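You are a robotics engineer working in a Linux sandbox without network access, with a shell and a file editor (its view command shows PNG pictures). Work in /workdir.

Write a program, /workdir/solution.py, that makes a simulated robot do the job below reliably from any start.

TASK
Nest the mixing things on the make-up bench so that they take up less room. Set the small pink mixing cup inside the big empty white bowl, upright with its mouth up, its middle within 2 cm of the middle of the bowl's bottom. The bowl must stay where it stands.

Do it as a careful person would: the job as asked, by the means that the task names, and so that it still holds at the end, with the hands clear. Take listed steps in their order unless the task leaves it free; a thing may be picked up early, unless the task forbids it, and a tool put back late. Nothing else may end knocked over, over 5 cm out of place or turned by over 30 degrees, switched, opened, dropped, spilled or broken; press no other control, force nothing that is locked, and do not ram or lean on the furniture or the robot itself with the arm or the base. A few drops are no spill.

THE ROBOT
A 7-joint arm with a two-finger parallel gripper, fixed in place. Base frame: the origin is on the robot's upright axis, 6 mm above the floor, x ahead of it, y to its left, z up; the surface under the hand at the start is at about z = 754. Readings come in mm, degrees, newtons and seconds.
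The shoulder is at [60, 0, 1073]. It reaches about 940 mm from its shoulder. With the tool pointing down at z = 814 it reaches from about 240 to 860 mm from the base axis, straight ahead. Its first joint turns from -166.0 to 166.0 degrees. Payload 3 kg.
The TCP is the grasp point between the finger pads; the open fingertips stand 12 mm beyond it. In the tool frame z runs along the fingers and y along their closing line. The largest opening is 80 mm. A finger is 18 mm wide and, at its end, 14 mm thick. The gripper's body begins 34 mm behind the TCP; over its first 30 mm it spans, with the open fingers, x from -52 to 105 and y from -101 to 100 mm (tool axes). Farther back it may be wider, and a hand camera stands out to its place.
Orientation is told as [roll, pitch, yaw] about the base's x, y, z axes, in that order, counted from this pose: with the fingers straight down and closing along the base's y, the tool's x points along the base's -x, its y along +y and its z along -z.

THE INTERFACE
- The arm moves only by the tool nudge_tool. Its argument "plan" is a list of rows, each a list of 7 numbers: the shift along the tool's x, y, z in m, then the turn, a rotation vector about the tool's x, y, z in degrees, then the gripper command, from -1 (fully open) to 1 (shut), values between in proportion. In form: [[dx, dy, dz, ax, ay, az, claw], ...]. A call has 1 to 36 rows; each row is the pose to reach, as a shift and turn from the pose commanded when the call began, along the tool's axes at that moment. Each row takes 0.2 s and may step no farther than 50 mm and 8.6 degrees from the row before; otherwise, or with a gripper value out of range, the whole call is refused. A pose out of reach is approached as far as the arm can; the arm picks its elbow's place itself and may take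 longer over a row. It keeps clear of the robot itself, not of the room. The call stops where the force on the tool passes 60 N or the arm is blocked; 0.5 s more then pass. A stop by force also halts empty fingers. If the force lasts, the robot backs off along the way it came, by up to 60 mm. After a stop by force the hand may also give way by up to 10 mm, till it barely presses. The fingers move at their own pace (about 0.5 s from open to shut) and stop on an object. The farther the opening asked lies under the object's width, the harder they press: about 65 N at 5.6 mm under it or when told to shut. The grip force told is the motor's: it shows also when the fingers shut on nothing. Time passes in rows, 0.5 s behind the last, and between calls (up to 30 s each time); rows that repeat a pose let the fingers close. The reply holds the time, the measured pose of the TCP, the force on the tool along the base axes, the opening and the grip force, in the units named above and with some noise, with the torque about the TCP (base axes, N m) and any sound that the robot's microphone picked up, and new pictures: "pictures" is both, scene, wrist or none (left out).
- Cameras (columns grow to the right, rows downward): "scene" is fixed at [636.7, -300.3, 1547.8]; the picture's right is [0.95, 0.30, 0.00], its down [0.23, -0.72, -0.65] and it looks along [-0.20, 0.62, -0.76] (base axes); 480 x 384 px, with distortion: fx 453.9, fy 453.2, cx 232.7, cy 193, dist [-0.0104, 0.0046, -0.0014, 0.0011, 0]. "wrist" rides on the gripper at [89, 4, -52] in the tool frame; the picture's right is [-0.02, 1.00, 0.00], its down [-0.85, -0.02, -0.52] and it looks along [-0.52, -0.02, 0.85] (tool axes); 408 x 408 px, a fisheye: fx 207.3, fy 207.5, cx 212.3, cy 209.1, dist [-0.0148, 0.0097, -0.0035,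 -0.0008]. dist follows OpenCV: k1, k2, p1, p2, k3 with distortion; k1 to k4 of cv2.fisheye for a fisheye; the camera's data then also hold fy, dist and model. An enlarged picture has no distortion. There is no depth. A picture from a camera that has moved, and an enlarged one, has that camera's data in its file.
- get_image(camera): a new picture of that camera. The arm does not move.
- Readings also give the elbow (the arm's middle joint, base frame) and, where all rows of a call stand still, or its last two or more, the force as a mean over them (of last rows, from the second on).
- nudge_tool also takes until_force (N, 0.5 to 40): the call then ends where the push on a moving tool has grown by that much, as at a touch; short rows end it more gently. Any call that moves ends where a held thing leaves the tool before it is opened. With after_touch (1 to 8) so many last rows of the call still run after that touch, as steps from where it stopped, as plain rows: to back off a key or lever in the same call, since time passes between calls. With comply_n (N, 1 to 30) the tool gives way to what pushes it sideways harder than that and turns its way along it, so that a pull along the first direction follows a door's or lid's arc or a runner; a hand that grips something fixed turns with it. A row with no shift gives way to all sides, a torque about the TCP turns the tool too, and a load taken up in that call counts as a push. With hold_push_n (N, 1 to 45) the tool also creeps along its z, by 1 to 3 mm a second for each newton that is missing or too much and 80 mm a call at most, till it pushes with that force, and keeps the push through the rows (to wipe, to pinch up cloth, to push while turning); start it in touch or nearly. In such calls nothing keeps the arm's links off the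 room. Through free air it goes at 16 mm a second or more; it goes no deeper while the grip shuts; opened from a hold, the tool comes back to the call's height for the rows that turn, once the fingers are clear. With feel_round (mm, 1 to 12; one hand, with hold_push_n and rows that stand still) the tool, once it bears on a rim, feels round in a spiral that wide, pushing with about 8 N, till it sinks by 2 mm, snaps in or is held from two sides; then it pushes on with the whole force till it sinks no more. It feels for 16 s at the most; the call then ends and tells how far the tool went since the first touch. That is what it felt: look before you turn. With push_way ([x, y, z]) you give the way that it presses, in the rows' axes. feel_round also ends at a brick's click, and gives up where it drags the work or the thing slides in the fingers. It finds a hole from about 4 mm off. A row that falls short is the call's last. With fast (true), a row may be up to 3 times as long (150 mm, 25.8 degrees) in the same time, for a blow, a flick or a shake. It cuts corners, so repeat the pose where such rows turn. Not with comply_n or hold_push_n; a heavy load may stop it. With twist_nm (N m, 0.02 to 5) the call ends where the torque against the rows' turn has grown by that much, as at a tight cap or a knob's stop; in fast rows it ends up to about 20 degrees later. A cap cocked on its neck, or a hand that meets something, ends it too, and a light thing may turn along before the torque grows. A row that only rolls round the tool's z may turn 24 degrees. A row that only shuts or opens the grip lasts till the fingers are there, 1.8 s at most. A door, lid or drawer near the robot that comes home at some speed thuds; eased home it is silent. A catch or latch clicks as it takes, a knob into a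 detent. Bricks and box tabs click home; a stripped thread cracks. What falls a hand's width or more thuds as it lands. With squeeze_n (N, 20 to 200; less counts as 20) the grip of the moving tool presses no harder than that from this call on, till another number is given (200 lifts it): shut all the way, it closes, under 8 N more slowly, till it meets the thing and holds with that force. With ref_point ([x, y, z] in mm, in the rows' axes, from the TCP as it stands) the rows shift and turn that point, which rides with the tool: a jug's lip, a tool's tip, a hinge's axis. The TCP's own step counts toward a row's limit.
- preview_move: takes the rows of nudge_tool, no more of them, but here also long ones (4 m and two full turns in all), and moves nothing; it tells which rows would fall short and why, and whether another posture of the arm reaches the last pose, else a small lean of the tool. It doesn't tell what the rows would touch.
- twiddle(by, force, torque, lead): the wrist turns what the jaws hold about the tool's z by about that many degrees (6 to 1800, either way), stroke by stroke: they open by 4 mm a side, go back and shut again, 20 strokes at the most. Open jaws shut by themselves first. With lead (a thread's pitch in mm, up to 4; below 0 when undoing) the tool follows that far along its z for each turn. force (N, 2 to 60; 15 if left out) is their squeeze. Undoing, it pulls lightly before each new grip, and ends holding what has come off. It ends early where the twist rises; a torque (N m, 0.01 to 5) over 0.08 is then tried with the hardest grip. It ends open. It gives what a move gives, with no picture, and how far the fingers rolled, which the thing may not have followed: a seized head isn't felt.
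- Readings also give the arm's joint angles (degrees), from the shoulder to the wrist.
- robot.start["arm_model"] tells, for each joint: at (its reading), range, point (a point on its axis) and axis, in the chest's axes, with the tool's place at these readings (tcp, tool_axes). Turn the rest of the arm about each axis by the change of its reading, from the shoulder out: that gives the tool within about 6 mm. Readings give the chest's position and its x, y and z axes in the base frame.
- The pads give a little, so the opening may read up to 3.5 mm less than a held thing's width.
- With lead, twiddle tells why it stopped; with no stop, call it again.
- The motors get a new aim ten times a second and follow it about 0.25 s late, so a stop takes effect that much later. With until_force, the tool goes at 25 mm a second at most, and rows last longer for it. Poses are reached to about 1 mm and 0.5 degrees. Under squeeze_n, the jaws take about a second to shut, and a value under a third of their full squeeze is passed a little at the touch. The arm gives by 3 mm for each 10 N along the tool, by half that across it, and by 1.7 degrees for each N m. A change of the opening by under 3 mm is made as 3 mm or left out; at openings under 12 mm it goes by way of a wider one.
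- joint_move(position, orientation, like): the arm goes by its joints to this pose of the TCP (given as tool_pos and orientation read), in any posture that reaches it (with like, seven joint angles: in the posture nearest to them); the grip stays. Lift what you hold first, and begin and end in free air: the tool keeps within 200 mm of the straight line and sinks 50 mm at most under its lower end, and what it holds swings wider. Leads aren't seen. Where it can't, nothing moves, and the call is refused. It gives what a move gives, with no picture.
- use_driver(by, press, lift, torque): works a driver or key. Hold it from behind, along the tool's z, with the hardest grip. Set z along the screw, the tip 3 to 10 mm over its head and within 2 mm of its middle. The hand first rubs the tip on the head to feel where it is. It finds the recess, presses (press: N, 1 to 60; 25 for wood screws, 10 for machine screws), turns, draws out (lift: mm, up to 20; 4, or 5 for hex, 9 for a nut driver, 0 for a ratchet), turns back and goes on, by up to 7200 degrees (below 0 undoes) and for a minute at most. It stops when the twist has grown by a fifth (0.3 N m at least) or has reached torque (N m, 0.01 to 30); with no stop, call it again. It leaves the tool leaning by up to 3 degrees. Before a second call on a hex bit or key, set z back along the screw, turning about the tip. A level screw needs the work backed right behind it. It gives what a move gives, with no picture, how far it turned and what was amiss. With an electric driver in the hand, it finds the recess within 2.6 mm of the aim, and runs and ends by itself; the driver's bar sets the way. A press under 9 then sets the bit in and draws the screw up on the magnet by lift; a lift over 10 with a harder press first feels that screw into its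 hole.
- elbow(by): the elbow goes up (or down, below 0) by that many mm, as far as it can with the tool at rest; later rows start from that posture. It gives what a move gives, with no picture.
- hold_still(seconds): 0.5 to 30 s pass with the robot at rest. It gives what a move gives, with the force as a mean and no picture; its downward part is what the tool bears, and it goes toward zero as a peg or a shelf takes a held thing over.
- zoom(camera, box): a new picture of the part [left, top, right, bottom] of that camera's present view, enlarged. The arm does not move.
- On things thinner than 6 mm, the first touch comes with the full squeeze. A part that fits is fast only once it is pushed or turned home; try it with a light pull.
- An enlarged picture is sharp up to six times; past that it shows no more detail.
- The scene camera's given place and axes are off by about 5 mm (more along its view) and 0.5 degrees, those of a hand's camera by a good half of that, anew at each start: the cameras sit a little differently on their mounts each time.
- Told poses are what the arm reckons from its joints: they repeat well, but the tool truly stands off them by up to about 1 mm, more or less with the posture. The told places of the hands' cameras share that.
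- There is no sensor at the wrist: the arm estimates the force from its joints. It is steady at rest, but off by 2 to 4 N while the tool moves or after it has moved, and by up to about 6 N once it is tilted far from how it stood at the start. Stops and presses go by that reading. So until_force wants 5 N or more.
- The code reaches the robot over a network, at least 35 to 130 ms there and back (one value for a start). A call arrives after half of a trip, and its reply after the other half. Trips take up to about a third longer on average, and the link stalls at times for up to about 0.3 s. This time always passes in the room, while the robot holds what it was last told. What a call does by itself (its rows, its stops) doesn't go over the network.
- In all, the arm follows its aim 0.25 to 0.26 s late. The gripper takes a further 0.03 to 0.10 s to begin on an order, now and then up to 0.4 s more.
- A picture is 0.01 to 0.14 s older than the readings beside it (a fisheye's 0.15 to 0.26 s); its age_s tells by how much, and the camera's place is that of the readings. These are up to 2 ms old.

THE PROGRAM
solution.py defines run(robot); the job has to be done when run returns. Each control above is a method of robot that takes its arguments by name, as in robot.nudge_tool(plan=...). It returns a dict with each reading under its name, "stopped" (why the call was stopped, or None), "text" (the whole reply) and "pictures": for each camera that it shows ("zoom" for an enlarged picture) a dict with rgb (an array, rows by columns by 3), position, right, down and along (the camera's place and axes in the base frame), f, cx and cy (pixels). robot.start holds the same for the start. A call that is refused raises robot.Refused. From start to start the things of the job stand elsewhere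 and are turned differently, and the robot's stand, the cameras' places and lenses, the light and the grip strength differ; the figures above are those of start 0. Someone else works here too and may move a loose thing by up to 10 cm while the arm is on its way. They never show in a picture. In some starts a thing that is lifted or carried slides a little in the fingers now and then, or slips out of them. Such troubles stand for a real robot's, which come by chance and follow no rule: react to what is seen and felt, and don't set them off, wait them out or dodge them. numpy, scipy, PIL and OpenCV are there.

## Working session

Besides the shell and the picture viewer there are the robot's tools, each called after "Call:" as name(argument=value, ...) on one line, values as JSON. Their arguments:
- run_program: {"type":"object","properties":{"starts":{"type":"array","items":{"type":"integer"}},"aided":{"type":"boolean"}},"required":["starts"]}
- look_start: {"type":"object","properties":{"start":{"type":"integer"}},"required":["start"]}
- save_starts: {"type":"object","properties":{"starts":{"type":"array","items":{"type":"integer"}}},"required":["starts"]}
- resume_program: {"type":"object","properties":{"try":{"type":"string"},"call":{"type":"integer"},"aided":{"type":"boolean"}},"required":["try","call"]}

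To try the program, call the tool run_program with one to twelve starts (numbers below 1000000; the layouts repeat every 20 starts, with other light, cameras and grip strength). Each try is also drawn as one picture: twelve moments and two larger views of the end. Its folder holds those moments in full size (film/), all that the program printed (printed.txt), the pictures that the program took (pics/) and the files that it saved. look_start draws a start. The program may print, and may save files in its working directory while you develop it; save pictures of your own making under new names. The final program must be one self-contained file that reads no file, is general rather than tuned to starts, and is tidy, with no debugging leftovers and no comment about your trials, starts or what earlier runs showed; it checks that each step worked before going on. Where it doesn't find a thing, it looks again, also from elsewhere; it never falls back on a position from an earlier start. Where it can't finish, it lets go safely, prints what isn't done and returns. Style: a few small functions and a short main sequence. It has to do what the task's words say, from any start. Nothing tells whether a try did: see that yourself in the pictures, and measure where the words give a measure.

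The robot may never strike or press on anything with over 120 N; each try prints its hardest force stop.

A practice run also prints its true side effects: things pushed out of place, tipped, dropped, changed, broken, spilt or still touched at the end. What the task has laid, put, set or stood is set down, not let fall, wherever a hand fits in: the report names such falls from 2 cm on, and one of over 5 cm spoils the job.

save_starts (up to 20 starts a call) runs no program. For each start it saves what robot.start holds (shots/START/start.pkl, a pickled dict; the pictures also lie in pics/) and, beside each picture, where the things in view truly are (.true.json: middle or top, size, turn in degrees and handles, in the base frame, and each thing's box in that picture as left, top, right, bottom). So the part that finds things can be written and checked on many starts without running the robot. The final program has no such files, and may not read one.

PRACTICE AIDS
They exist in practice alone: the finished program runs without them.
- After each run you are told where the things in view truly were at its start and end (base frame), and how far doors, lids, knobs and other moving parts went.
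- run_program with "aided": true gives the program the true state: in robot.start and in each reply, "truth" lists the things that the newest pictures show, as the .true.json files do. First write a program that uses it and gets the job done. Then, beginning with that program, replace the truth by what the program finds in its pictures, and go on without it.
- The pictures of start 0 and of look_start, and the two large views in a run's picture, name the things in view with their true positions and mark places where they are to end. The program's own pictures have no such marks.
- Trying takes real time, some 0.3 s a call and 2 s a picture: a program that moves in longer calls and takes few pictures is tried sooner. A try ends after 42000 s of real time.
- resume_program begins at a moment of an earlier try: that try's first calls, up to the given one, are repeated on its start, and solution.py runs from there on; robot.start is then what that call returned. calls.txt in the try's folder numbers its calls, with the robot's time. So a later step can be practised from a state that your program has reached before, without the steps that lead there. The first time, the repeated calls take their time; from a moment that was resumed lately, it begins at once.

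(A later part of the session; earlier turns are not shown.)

Call:
run_program(starts=[100,101,102,103,104,105,106,107,108,109])

```text
start 100: the program ran to its end; ended at 46 s after 19 calls; force stops 0; side effects: none; picture: runs/023_start100/film.png
truly, at the start (base frame, mm): mask mixing cup middle [745.0, 113.0, 782.0], turned -161.0 degrees; rinse bowl top [340.0, 368.0, 759.0], turned 162.0 degrees; rinsing bowl middle [340.0, 368.0, 789.0], turned 162.0 degrees; palette lid middle [369.0, 658.0, 767.0], turned to -0.0 degrees (shut 0.0, open 115.0); eyeshadow palette middle [370.0, 659.0, 758.0], turned -35.0 degrees
truly, at the end (base frame, mm): mask mixing cup middle [342.0, 369.0, 787.0], turned -115.0 degrees; rinse bowl top [340.0, 368.0, 759.0], turned 162.0 degrees; rinsing bowl middle [340.0, 368.0, 789.0], turned 162.0 degrees; middle bench drawer middle [379.0, 480.0, 647.0], slid to 0.0 (shut 0.0, open 280.0); face cloth middle [604.0, 460.0, 755.0], its own corners [[496.0, 468.0, 755.0], [594.0, 357.0, 755.0], [707.0, 452.0, 755.0], [609.0, 563.0, 756.0]], 100% lying open; silver ring middle [522.0, 582.0, 761.0], turned -145.0 degrees; palette lid middle [369.0, 658.0, 767.0], turned to -0.0 degrees (shut 0.0, open 115.0); eyeshadow palette middle [370.0, 659.0, 758.0], turned -35.0 degrees; ring dish middle [535.0, 591.0, 762.0], turned -145.0 degrees; mask spatula middle [651.0, 275.0, 757.0], turned -92.0 degrees; gold ring middle [548.0, 600.0, 761.0], turned -145.0 degrees; face brush head middle [725.0, 427.0, 868.0], turned to 0.0 degrees (shut 0.0, open 360.0); kabuki brush middle [444.0, 715.0, 793.0], turned -116.0 degrees
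truly, parts that move: palette lid turns from 0 (shut) to 115 (open) degrees: -0 at the start, -0 to -0 on the way, -0 at the end; middle bench drawer slides from 0 (shut) to 280 (open) mm: 0 at the start, 0 to 0 on the way, 0 at the end; face brush head turns from 0 (shut) to 360 (open) degrees: 0 at the start, 0 to 0 on the way, 0 at the end; right bench drawer slides from 0 (shut) to 280 (open) mm: 0 at the start, 0 to 0 on the way, 0 at the end; glass cleaner trigger turns from 0 (shut) to 22 (open) degrees: -0 at the start, -0 to -0 on the way, -0 at the end; face brush button slides from 0 (shut) to 2 (open) mm: -0 at the start, -0 to -0 on the way, -0 at the end; mask pump slides from 0 (shut) to 11 (open) mm: -0 at the start, -0 to -0 on the way, -0 at the end; soap pump slides from 0 (shut) to 11 (open) mm: -0 at the start, -0 to -0 on the way, -0 at the end
Done: the cup stands in the bowl, 1 mm from its middle.

start 101: the program ran to its end; ended at 45 s after 19 calls; force stops 0; side effects: none; picture: runs/023_start101/film.png
truly, at the start (base frame, mm): mask mixing cup middle [778.0, 384.0, 795.0], turned -95.0 degrees; rinse bowl top [392.0, 420.0, 772.0], turned -83.0 degrees; rinsing bowl middle [392.0, 420.0, 802.0], turned -83.0 degrees
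truly, at the end (base frame, mm): mask mixing cup middle [393.0, 419.0, 800.0], turned -74.0 degrees; rinse bowl top [392.0, 420.0, 772.0], turned -83.0 degrees; rinsing bowl middle [392.0, 420.0, 802.0], turned -83.0 degrees; silver ring middle [369.0, 682.0, 775.0], turned -86.0 degrees; face cloth middle [508.0, 660.0, 768.0], its own corners [[434.0, 582.0, 768.0], [582.0, 587.0, 768.0], [580.0, 735.0, 768.0], [432.0, 729.0, 769.0]], 100% lying open; ring dish middle [368.0, 698.0, 775.0], turned -86.0 degrees; gold ring middle [367.0, 714.0, 775.0], turned -86.0 degrees; kabuki brush middle [201.0, 718.0, 807.0], turned -43.0 degrees; palette lid middle [92.0, 634.0, 780.0], turned to -0.0 degrees (shut 0.0, open 115.0); eyeshadow palette middle [92.0, 634.0, 772.0], turned -36.0 degrees; mask spatula middle [672.0, 633.0, 770.0], turned 4.0 degrees; tool pot middle [-1.0, 585.0, 817.0], turned -9.0 degrees
truly, parts that move: palette lid turns from 0 (shut) to 115 (open) degrees: -0 at the start, -0 to -0 on the way, -0 at the end; right bench drawer slides from 0 (shut) to 280 (open) mm: 51.7 at the start, 51.7 to 51.7 on the way, 51.7 at the end; mask pump slides from 0 (shut) to 11 (open) mm: -0 at the start, -0 to -0 on the way, -0 at the end; middle bench drawer slides from 0 (shut) to 280 (open) mm: 0 at the start, 0 to 0 on the way, 0 at the end; face brush head turns from 0 (shut) to 360 (open) degrees: 0 at the start, 0 to 0 on the way, 0 at the end; face brush button slides from 0 (shut) to 2 (open) mm: -0 at the start, -0 to -0 on the way, -0 at the end
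Done: the cup stands in the bowl, 2 mm from its middle.

start 102: the program ran to its end; ended at 43 s after 19 calls; force stops 0; side effects: none; picture: runs/023_start102/film.png
truly, at the start (base frame, mm): mask mixing cup middle [597.0, 358.0, 780.0], turned 91.0 degrees; rinse bowl top [329.0, 322.0, 757.0], turned -22.0 degrees; rinsing bowl middle [329.0, 322.0, 787.0], turned -22.0 degrees; kabuki brush middle [299.0, 561.0, 792.0], turned -41.0 degrees; face cloth middle [529.0, 551.0, 753.0], its own corners [[445.0, 484.0, 753.0], [591.0, 468.0, 753.0], [611.0, 614.0, 753.0], [464.0, 630.0, 754.0]], 100% lying open; silver ring middle [367.0, 630.0, 760.0], turned -129.0 degrees; palette lid middle [174.0, 505.0, 765.0], turned to -0.0 degrees (shut 0.0, open 115.0); face brush head middle [666.0, 612.0, 866.0], turned to 0.0 degrees (shut 0.0, open 360.0); ring dish middle [377.0, 643.0, 760.0], turned -129.0 degrees; eyeshadow palette middle [173.0, 505.0, 757.0], turned 62.0 degrees; gold ring middle [387.0, 655.0, 760.0], turned -129.0 degrees; jewellery bath button middle [489.0, 692.0, 790.0], slid to -0.0 (shut 0.0, open 2.0); electric face brush middle [655.0, 630.0, 819.0], turned 30.0 degrees; mask spatula middle [720.0, 520.0, 755.0], turned -43.0 degrees
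truly, at the end (base frame, mm): mask mixing cup middle [329.0, 322.0, 785.0], turned 107.0 degrees; rinse bowl top [329.0, 322.0, 757.0], turned -22.0 degrees; rinsing bowl middle [329.0, 322.0, 787.0], turned -22.0 degrees; palette lid middle [174.0, 505.0, 765.0], turned to -0.0 degrees (shut 0.0, open 115.0); kabuki brush middle [299.0, 561.0, 792.0], turned -41.0 degrees; middle bench drawer middle [347.0, 385.0, 645.0], slid to 29.8 (shut 0.0, open 280.0); eyeshadow palette middle [173.0, 505.0, 757.0], turned 62.0 degrees; tool pot middle [46.0, 522.0, 802.0], turned 2.0 degrees; silver ring middle [367.0, 630.0, 760.0], turned -129.0 degrees; face cloth middle [529.0, 551.0, 753.0], its own corners [[445.0, 484.0, 753.0], [591.0, 468.0, 753.0], [611.0, 614.0, 753.0], [464.0, 630.0, 754.0]], 100% lying open; ring dish middle [377.0, 643.0, 760.0], turned -129.0 degrees; nail polish cap middle [-20.0, 493.0, 792.0], turned -53.0 degrees; gold ring middle [387.0, 655.0, 760.0], turned -129.0 degrees
truly, parts that move: palette lid turns from 0 (shut) to 115 (open) degrees: -0 at the start, -0 to -0 on the way, -0 at the end; face brush head turns from 0 (shut) to 360 (open) degrees: 0 at the start, 0 to 0 on the way, 0 at the end; jewellery bath button slides from 0 (shut) to 2 (open) mm: -0 at the start, -0 to -0 on the way, -0 at the end; middle bench drawer slides from 0 (shut) to 280 (open) mm: 29.8 at the start, 29.8 to 29.8 on the way, 29.8 at the end; right bench drawer slides from 0 (shut) to 280 (open) mm: 31.5 at the start, 31.5 to 31.5 on the way, 31.5 at the end; mask pump slides from 0 (shut) to 11 (open) mm: -0 at the start, -0 to -0 on the way, -0 at the end; face brush button slides from 0 (shut) to 2 (open) mm: -0 at the start, -0 to -0 on the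 way, -0 at the end
Done: the cup stands in the bowl, 4 mm from its middle.

start 103: the program ran to its end; ended at 56 s after 23 calls; force stops 0; side effects: none; picture: runs/023_start103/film.png
truly, at the start (base frame, mm): mask mixing cup middle [569.0, 512.0, 790.0], turned -41.0 degrees; rinse bowl top [299.0, 440.0, 767.0], turned 33.0 degrees; rinsing bowl middle [299.0, 440.0, 798.0], turned 33.0 degrees
truly, at the end (base frame, mm): mask mixing cup middle [301.0, 440.0, 795.0], turned -18.0 degrees; rinse bowl top [299.0, 440.0, 767.0], turned 33.0 degrees; rinsing bowl middle [299.0, 440.0, 798.0], turned 33.0 degrees; palette lid middle [100.0, 577.0, 775.0], turned to -0.0 degrees (shut 0.0, open 115.0); eyeshadow palette middle [100.0, 578.0, 767.0], turned 0.0 degrees; silver ring middle [336.0, 676.0, 770.0], turned -47.0 degrees; ring dish middle [325.0, 688.0, 770.0], turned -47.0 degrees; kabuki brush middle [200.0, 703.0, 802.0], turned -90.0 degrees; gold ring middle [314.0, 699.0, 770.0], turned -47.0 degrees; tool pot middle [-4.0, 585.0, 812.0], turned -22.0 degrees; face cloth middle [472.0, 705.0, 763.0], its own corners [[402.0, 624.0, 763.0], [549.0, 636.0, 764.0], [541.0, 783.0, 763.0], [393.0, 771.0, 764.0]], 100% lying open; nail polish cap middle [-87.0, 524.0, 799.0], turned 51.0 degrees; nail polish bottle middle [-87.0, 524.0, 784.0], turned 51.0 degrees
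truly, parts that move: palette lid turns from 0 (shut) to 115 (open) degrees: -0 at the start, -0 to -0 on the way, -0 at the end; left bench drawer slides from 0 (shut) to 280 (open) mm: 44.2 at the start, 44.2 to 44.2 on the way, 44.2 at the end; middle bench drawer slides from 0 (shut) to 280 (open) mm: 0 at the start, 0 to 0 on the way, 0 at the end; mask pump slides from 0 (shut) to 11 (open) mm: -0 at the start, -0 to -0 on the way, -0 at the end; jewellery bath button slides from 0 (shut) to 2 (open) mm: -0 at the start, -0 to -0 on the way, -0 at the end; face brush head turns from 0 (shut) to 360 (open) degrees: 0 at the start, 0 to 0 on the way, 0 at the end; face brush button slides from 0 (shut) to 2 (open) mm: -0 at the start, -0 to -0 on the way, -0 at the end; right bench drawer slides from 0 (shut) to 280 (open) mm: -0 at the start, -0 to -0 on the way, -0 at the end
Done: the cup stands in the bowl, 3 mm from its middle.

start 104: the program ran to its end; ended at 47 s after 19 calls; force stops 0; side effects: none; picture: runs/023_start104/film.png
truly, at the start (base frame, mm): mask mixing cup middle [770.0, 442.0, 787.0], turned -102.0 degrees; rinse bowl top [240.0, 444.0, 764.0], turned -25.0 degrees; rinsing bowl middle [240.0, 444.0, 795.0], turned -25.0 degrees; palette lid middle [141.0, 589.0, 772.0], turned to -0.0 degrees (shut 0.0, open 115.0); eyeshadow palette middle [141.0, 589.0, 764.0], turned -29.0 degrees; kabuki brush middle [247.0, 657.0, 799.0], turned -47.0 degrees; tool pot middle [-38.0, 631.0, 809.0], turned -1.0 degrees; nail polish cap middle [-89.0, 597.0, 798.0], turned 1.0 degrees; nail polish bottle middle [-89.0, 597.0, 782.0], turned 1.0 degrees; nail polish cap middle [-135.0, 600.0, 798.0], turned -13.0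 degrees; nail polish cap middle [-109.0, 642.0, 798.0], turned 14.0 degrees
truly, at the end (base frame, mm): mask mixing cup middle [240.0, 444.0, 792.0], turned -66.0 degrees; rinse bowl top [240.0, 444.0, 764.0], turned -25.0 degrees; rinsing bowl middle [240.0, 444.0, 795.0], turned -25.0 degrees; palette lid middle [141.0, 589.0, 772.0], turned to -0.0 degrees (shut 0.0, open 115.0); kabuki brush middle [247.0, 657.0, 799.0], turned -47.0 degrees; middle bench drawer middle [320.0, 507.0, 653.0], slid to 0.0 (shut 0.0, open 280.0); silver ring middle [347.0, 705.0, 767.0], turned -62.0 degrees; tool pot middle [-38.0, 631.0, 809.0], turned -1.0 degrees; ring dish middle [339.0, 719.0, 767.0], turned -62.0 degrees; gold ring middle [331.0, 733.0, 767.0], turned -62.0 degrees; nail polish cap middle [-89.0, 597.0, 798.0], turned 1.0 degrees; nail polish bottle middle [-89.0, 597.0, 782.0], turned 1.0 degrees; face cloth middle [490.0, 655.0, 760.0], its own corners [[411.0, 583.0, 760.0], [558.0, 576.0, 761.0], [568.0, 723.0, 760.0], [421.0, 730.0, 761.0]], 100% lying open; left bench drawer middle [-72.0, 514.0, 653.0], slid to 0.0 (shut 0.0, open 280.0); nail polish cap middle [-135.0, 600.0, 798.0], turned -13.0 degrees; nail polish cap middle [-109.0, 642.0, 798.0], turned 14.0 degrees
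truly, parts that move: palette lid turns from 0 (shut) to 115 (open) degrees: -0 at the start, -0 to -0 on the way, -0 at the end; middle bench drawer slides from 0 (shut) to 280 (open) mm: 0 at the start, 0 to 0 on the way, 0 at the end; left bench drawer slides from 0 (shut) to 280 (open) mm: 0 at the start, 0 to 0 on the way, 0 at the end; glass cleaner trigger turns from 0 (shut) to 22 (open) degrees: -0 at the start, -0 to -0 on the way, -0 at the end; right bench drawer slides from 0 (shut) to 280 (open) mm: 0 at the start, 0 to 0 on the way, 0 at the end; mask pump slides from 0 (shut) to 11 (open) mm: -0 at the start, -0 to -0 on the way, -0 at the end; face brush head turns from 0 (shut) to 360 (open) degrees: 0 at the start, 0 to 0 on the way, 0 at the end; face brush button slides from 0 (shut) to 2 (open) mm: -0 at the start, -0 to -0 on the way, -0 at the end
Done: the cup stands in the bowl, 2 mm from its middle.

start 105: the program ran to its end; ended at 57 s after 23 calls; force stops 0; side effects: none; picture: runs/023_start105/film.png
truly, at the start (base frame, mm): mask mixing cup middle [578.0, 518.0, 786.0], turned -104.0 degrees; rinse bowl top [42.0, 627.0, 763.0], turned -1.0 degrees; rinsing bowl middle [42.0, 627.0, 794.0], turned -1.0 degrees
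truly, at the end (base frame, mm): mask mixing cup middle [43.0, 627.0, 791.0], turned -59.0 degrees; rinse bowl top [42.0, 627.0, 763.0], turned -1.0 degrees; rinsing bowl middle [42.0, 627.0, 794.0], turned -1.0 degrees; palette lid middle [95.0, 797.0, 771.0], turned to -0.0 degrees (shut 0.0, open 115.0); eyeshadow palette middle [96.0, 797.0, 763.0], turned -9.0 degrees; middle bench drawer middle [167.0, 574.0, 652.0], slid to 40.6 (shut 0.0, open 280.0); kabuki brush middle [238.0, 799.0, 798.0], turned -112.0 degrees; tool pot middle [51.0, 926.0, 808.0], turned -16.0 degrees; silver ring middle [357.0, 750.0, 766.0], turned -88.0 degrees; nail polish cap middle [-20.0, 955.0, 798.0], turned 28.0 degrees; nail polish cap middle [-116.0, 931.0, 798.0], turned -25.0 degrees; ring dish middle [357.0, 766.0, 766.0], turned -88.0 degrees; gold ring middle [356.0, 782.0, 766.0], turned -88.0 degrees; nail polish bottle middle [-20.0, 955.0, 781.0], turned 28.0 degrees; left bench drawer middle [-135.0, 824.0, 652.0], slid to 53.7 (shut 0.0, open 280.0); nail polish bottle middle [-116.0, 931.0, 781.0], turned -25.0 degrees
truly, parts that move: middle bench drawer slides from 0 (shut) to 280 (open) mm: 40.6 at the start, 40.6 to 40.6 on the way, 40.6 at the end; palette lid turns from 0 (shut) to 115 (open) degrees: -0 at the start, -0 to -0 on the way, -0 at the end; left bench drawer slides from 0 (shut) to 280 (open) mm: 53.7 at the start, 53.7 to 53.7 on the way, 53.7 at the end; glass cleaner trigger turns from 0 (shut) to 22 (open) degrees: -0 at the start, -0 to -0 on the way, -0 at the end; face brush head turns from 0 (shut) to 360 (open) degrees: 0 at the start, 0 to 0 on the way, 0 at the end; mask pump slides from 0 (shut) to 11 (open) mm: -0 at the start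, -0 to -0 on the way, -0 at the end; soap pump slides from 0 (shut) to 11 (open) mm: -0 at the start, -0 to -0 on the way, -0 at the end; jewellery bath button slides from 0 (shut) to 2 (open) mm: -0 at the start, -0 to -0 on the way, -0 at the end
Done: the cup stands in the bowl, 2 mm from its middle.

start 106: the program ran to its end; ended at 45 s after 19 calls; force stops 0; side effects: none; picture: runs/023_start106/film.png
truly, at the start (base frame, mm): mask mixing cup middle [767.0, 317.0, 782.0], turned -25.0 degrees; rinse bowl top [473.0, 396.0, 760.0], turned 90.0 degrees
truly, at the end (base frame, mm): mask mixing cup middle [473.0, 395.0, 787.0], turned -5.0 degrees; rinse bowl top [473.0, 396.0, 760.0], turned 90.0 degrees; rinsing bowl middle [473.0, 396.0, 790.0], turned 90.0 degrees; silver ring middle [449.0, 646.0, 762.0], turned -110.0 degrees; ring dish middle [455.0, 661.0, 762.0], turned -110.0 degrees; gold ring middle [460.0, 677.0, 762.0], turned -110.0 degrees; face cloth middle [593.0, 636.0, 755.0], its own corners [[510.0, 568.0, 756.0], [656.0, 553.0, 756.0], [675.0, 699.0, 755.0], [528.0, 714.0, 756.0]], 100% lying open; palette lid middle [211.0, 585.0, 767.0], turned to -0.0 degrees (shut 0.0, open 115.0); eyeshadow palette middle [211.0, 586.0, 759.0], turned 54.0 degrees; mask spatula middle [773.0, 596.0, 758.0], turned 3.0 degrees; jewellery bath button middle [552.0, 777.0, 793.0], slid to -0.0 (shut 0.0, open 2.0)
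truly, parts that move: palette lid turns from 0 (shut) to 115 (open) degrees: -0 at the start, -0 to -0 on the way, -0 at the end; middle bench drawer slides from 0 (shut) to 280 (open) mm: 0 at the start, 0 to 0 on the way, 0 at the end; right bench drawer slides from 0 (shut) to 280 (open) mm: 0 at the start, 0 to 0 on the way, 0 at the end; mask pump slides from 0 (shut) to 11 (open) mm: -0 at the start, -0 to -0 on the way, -0 at the end; jewellery bath button slides from 0 (shut) to 2 (open) mm: -0 at the start, -0 to -0 on the way, -0 at the end
Done: the cup stands in the bowl, 2 mm from its middle.

start 107: the program ran to its end; ended at 55 s after 23 calls; force stops 0; side effects: none; picture: runs/023_start107/film.png
truly, at the start (base frame, mm): mask mixing cup middle [743.0, 394.0, 792.0], turned 166.0 degrees; rinse bowl top [575.0, 414.0, 769.0], turned 12.0 degrees; kabuki brush middle [272.0, 652.0, 804.0], turned -118.0 degrees; palette lid middle [176.0, 633.0, 777.0], turned to -0.0 degrees (shut 0.0, open 115.0); eyeshadow palette middle [176.0, 634.0, 769.0], turned 17.0 degrees; tool pot middle [31.0, 628.0, 814.0], turned -3.0 degrees; nail polish cap middle [-22.0, 596.0, 803.0], turned -1.0 degrees; nail polish bottle middle [-22.0, 596.0, 786.0], turned -1.0 degrees; silver ring middle [420.0, 629.0, 772.0], turned -92.0 degrees; rinsing bowl middle [575.0, 414.0, 799.0], turned 12.0 degrees
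truly, at the end (base frame, mm): mask mixing cup middle [577.0, 414.0, 797.0], turned 180.0 degrees; rinse bowl top [575.0, 414.0, 769.0], turned 12.0 degrees; rinsing bowl middle [575.0, 414.0, 799.0], turned 12.0 degrees; mask spatula middle [702.0, 545.0, 767.0], turned -44.0 degrees; face cloth middle [560.0, 632.0, 765.0], its own corners [[477.0, 563.0, 765.0], [624.0, 551.0, 765.0], [640.0, 697.0, 765.0], [493.0, 709.0, 766.0]], 100% lying open; ring dish middle [420.0, 645.0, 772.0], turned -92.0 degrees; colour swatch tile middle [807.0, 604.0, 768.0], turned -7.0 degrees; mask pump middle [702.0, 737.0, 911.0], slid to -0.0 (shut 0.0, open 11.0); face brush head middle [613.0, 765.0, 878.0], turned to 0.0 degrees (shut 0.0, open 360.0); kabuki brush middle [272.0, 652.0, 804.0], turned -118.0 degrees; clay mask bottle middle [714.0, 745.0, 828.0], turned -55.0 degrees; electric face brush middle [623.0, 783.0, 831.0], turned -29.0 degrees
truly, parts that move: palette lid turns from 0 (shut) to 115 (open) degrees: -0 at the start, -0 to -0 on the way, -0 at the end; middle bench drawer slides from 0 (shut) to 280 (open) mm: 0 at the start, 0 to 0 on the way, 0 at the end; mask pump slides from 0 (shut) to 11 (open) mm: -0 at the start, -0 to -0 on the way, -0 at the end; face brush head turns from 0 (shut) to 360 (open) degrees: 0 at the start, 0 to 0 on the way, 0 at the end; face brush button slides from 0 (shut) to 2 (open) mm: -0 at the start, -0 to -0 on the way, -0 at the end; glass cleaner trigger turns from 0 (shut) to 22 (open) degrees: -0 at the start, -0 to -0 on the way, -0 at the end; soap pump slides from 0 (shut) to 11 (open) mm: -0 at the start, -0 to -0 on the way, -0 at the end
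Done: the cup stands in the bowl, 2 mm from its middle.

start 108: the program ran to its end; ended at 57 s after 23 calls; force stops 0; side effects: none; picture: runs/023_start108/film.png
truly, at the start (base frame, mm): mask mixing cup middle [723.0, 612.0, 784.0], turned -162.0 degrees; rinse bowl top [300.0, 381.0, 761.0], turned -59.0 degrees; rinsing bowl middle [300.0, 381.0, 791.0], turned -59.0 degrees
truly, at the end (base frame, mm): mask mixing cup middle [301.0, 380.0, 789.0], turned -143.0 degrees; rinse bowl top [300.0, 381.0, 761.0], turned -59.0 degrees; rinsing bowl middle [300.0, 381.0, 791.0], turned -59.0 degrees; palette lid middle [189.0, 536.0, 769.0], turned to -0.0 degrees (shut 0.0, open 115.0); eyeshadow palette middle [189.0, 537.0, 761.0], turned -11.0 degrees; kabuki brush middle [262.0, 664.0, 796.0], turned -70.0 degrees; tool pot middle [10.0, 525.0, 806.0], turned -35.0 degrees; silver ring middle [396.0, 664.0, 764.0], turned -56.0 degrees; ring dish middle [387.0, 678.0, 764.0], turned -56.0 degrees; face cloth middle [527.0, 589.0, 757.0], its own corners [[446.0, 518.0, 757.0], [593.0, 510.0, 757.0], [605.0, 656.0, 757.0], [457.0, 664.0, 758.0]], 100% lying open; gold ring middle [378.0, 691.0, 764.0], turned -56.0 degrees; nail polish cap middle [-54.0, 536.0, 793.0], turned 1.0 degrees; nail polish cap middle [-100.0, 539.0, 793.0], turned -13.0 degrees
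truly, parts that move: palette lid turns from 0 (shut) to 115 (open) degrees: -0 at the start, -0 to -0 on the way, -0 at the end; jewellery bath button slides from 0 (shut) to 2 (open) mm: -0 at the start, -0 to -0 on the way, -0 at the end; face brush head turns from 0 (shut) to 360 (open) degrees: 0 at the start, 0 to 0 on the way, 0 at the end; mask pump slides from 0 (shut) to 11 (open) mm: -0 at the start, -0 to -0 on the way, -0 at the end; face brush button slides from 0 (shut) to 2 (open) mm: -0 at the start, -0 to -0 on the way, -0 at the end; soap pump slides from 0 (shut) to 11 (open) mm: -0 at the start, -0 to -0 on the way, -0 at the end; glass cleaner trigger turns from 0 (shut) to 22 (open) degrees: -0 at the start, -0 to -0 on the way, -0 at the end; jewellery bath lid turns from 0 (shut) to 100 (open) degrees: -0 at the start, -0 to -0 on the way, -0 at the end
Done: the cup stands in the bowl, 2 mm from its middle.

start 109: the program ran to its end; ended at 55 s after 23 calls; force stops 0; side effects: none; picture: runs/023_start109/film.png
truly, at the start (base frame, mm): mask mixing cup middle [476.0, 410.0, 791.0], turned 41.0 degrees; rinse bowl top [243.0, 466.0, 768.0], turned -135.0 degrees; nail polish cap middle [-54.0, 595.0, 803.0], turned 31.0 degrees; tool pot middle [-2.0, 639.0, 813.0], turned -51.0 degrees; nail polish cap middle [-123.0, 553.0, 803.0], turned -39.0 degrees; nail polish bottle middle [-54.0, 595.0, 786.0], turned 31.0 degrees; nail polish cap middle [-111.0, 642.0, 803.0], turned 45.0 degrees; palette lid middle [150.0, 644.0, 776.0], turned to -0.0 degrees (shut 0.0, open 115.0); eyeshadow palette middle [149.0, 644.0, 767.0], turned 74.0 degrees; rinsing bowl middle [243.0, 466.0, 798.0], turned -135.0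 degrees; nail polish bottle middle [-123.0, 553.0, 786.0], turned -39.0 degrees; nail polish bottle middle [-111.0, 642.0, 786.0], turned 45.0 degrees; kabuki brush middle [214.0, 790.0, 802.0], turned -65.0 degrees; straightener arm middle [-69.0, 825.0, 804.0], turned to -0.0 degrees (shut 0.0, open 7.0); gel pot lid middle [-179.0, 718.0, 782.0], turned 5.0 degrees; gel colour pot middle [-179.0, 718.0, 773.0], turned 5.0 degrees
truly, at the end (base frame, mm): mask mixing cup middle [243.0, 467.0, 796.0], turned 60.0 degrees; rinse bowl top [243.0, 466.0, 768.0], turned -135.0 degrees; rinsing bowl middle [243.0, 466.0, 798.0], turned -135.0 degrees; palette lid middle [150.0, 644.0, 776.0], turned to -0.0 degrees (shut 0.0, open 115.0); eyeshadow palette middle [149.0, 644.0, 767.0], turned 74.0 degrees; silver ring middle [327.0, 682.0, 770.0], turned -97.0 degrees; ring dish middle [329.0, 698.0, 771.0], turned -97.0 degrees; tool pot middle [-2.0, 639.0, 813.0], turned -51.0 degrees; gold ring middle [331.0, 714.0, 770.0], turned -97.0 degrees; nail polish cap middle [-54.0, 595.0, 803.0], turned 31.0 degrees; nail polish bottle middle [-54.0, 595.0, 786.0], turned 31.0 degrees; kabuki brush middle [214.0, 790.0, 802.0], turned -65.0 degrees; nail polish cap middle [-123.0, 553.0, 803.0], turned -39.0 degrees; nail polish bottle middle [-123.0, 553.0, 786.0], turned -39.0 degrees; left bench drawer middle [-63.0, 476.0, 656.0], slid to 34.8 (shut 0.0, open 280.0); face cloth middle [477.0, 713.0, 764.0], its own corners [[406.0, 633.0, 764.0], [553.0, 643.0, 764.0], [547.0, 790.0, 764.0], [399.0, 780.0, 765.0]], 100% lying open
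truly, parts that move: palette lid turns from 0 (shut) to 115 (open) degrees: -0 at the start, -0 to -0 on the way, -0 at the end; straightener arm turns from 0 (shut) to 7 (open) degrees: -0 at the start, -0 to -0 on the way, -0 at the end; left bench drawer slides from 0 (shut) to 280 (open) mm: 34.8 at the start, 34.8 to 34.8 on the way, 34.8 at the end; middle bench drawer slides from 0 (shut) to 280 (open) mm: 0 at the start, 0 to 0 on the way, 0 at the end; right bench drawer slides from 0 (shut) to 280 (open) mm: -0 at the start, -0 to -0 on the way, -0 at the end; jewellery bath button slides from 0 (shut) to 2 (open) mm: -0 at the start, -0 to -0 on the way, -0 at the end; face brush head turns from 0 (shut) to 360 (open) degrees: 0 at the start, 0 to 0 on the way, 0 at the end; face brush button slides from 0 (shut) to 2 (open) mm: -0 at the start, -0 to -0 on the way, -0 at the end
Done: the cup stands in the bowl, 4 mm from its middle.
```

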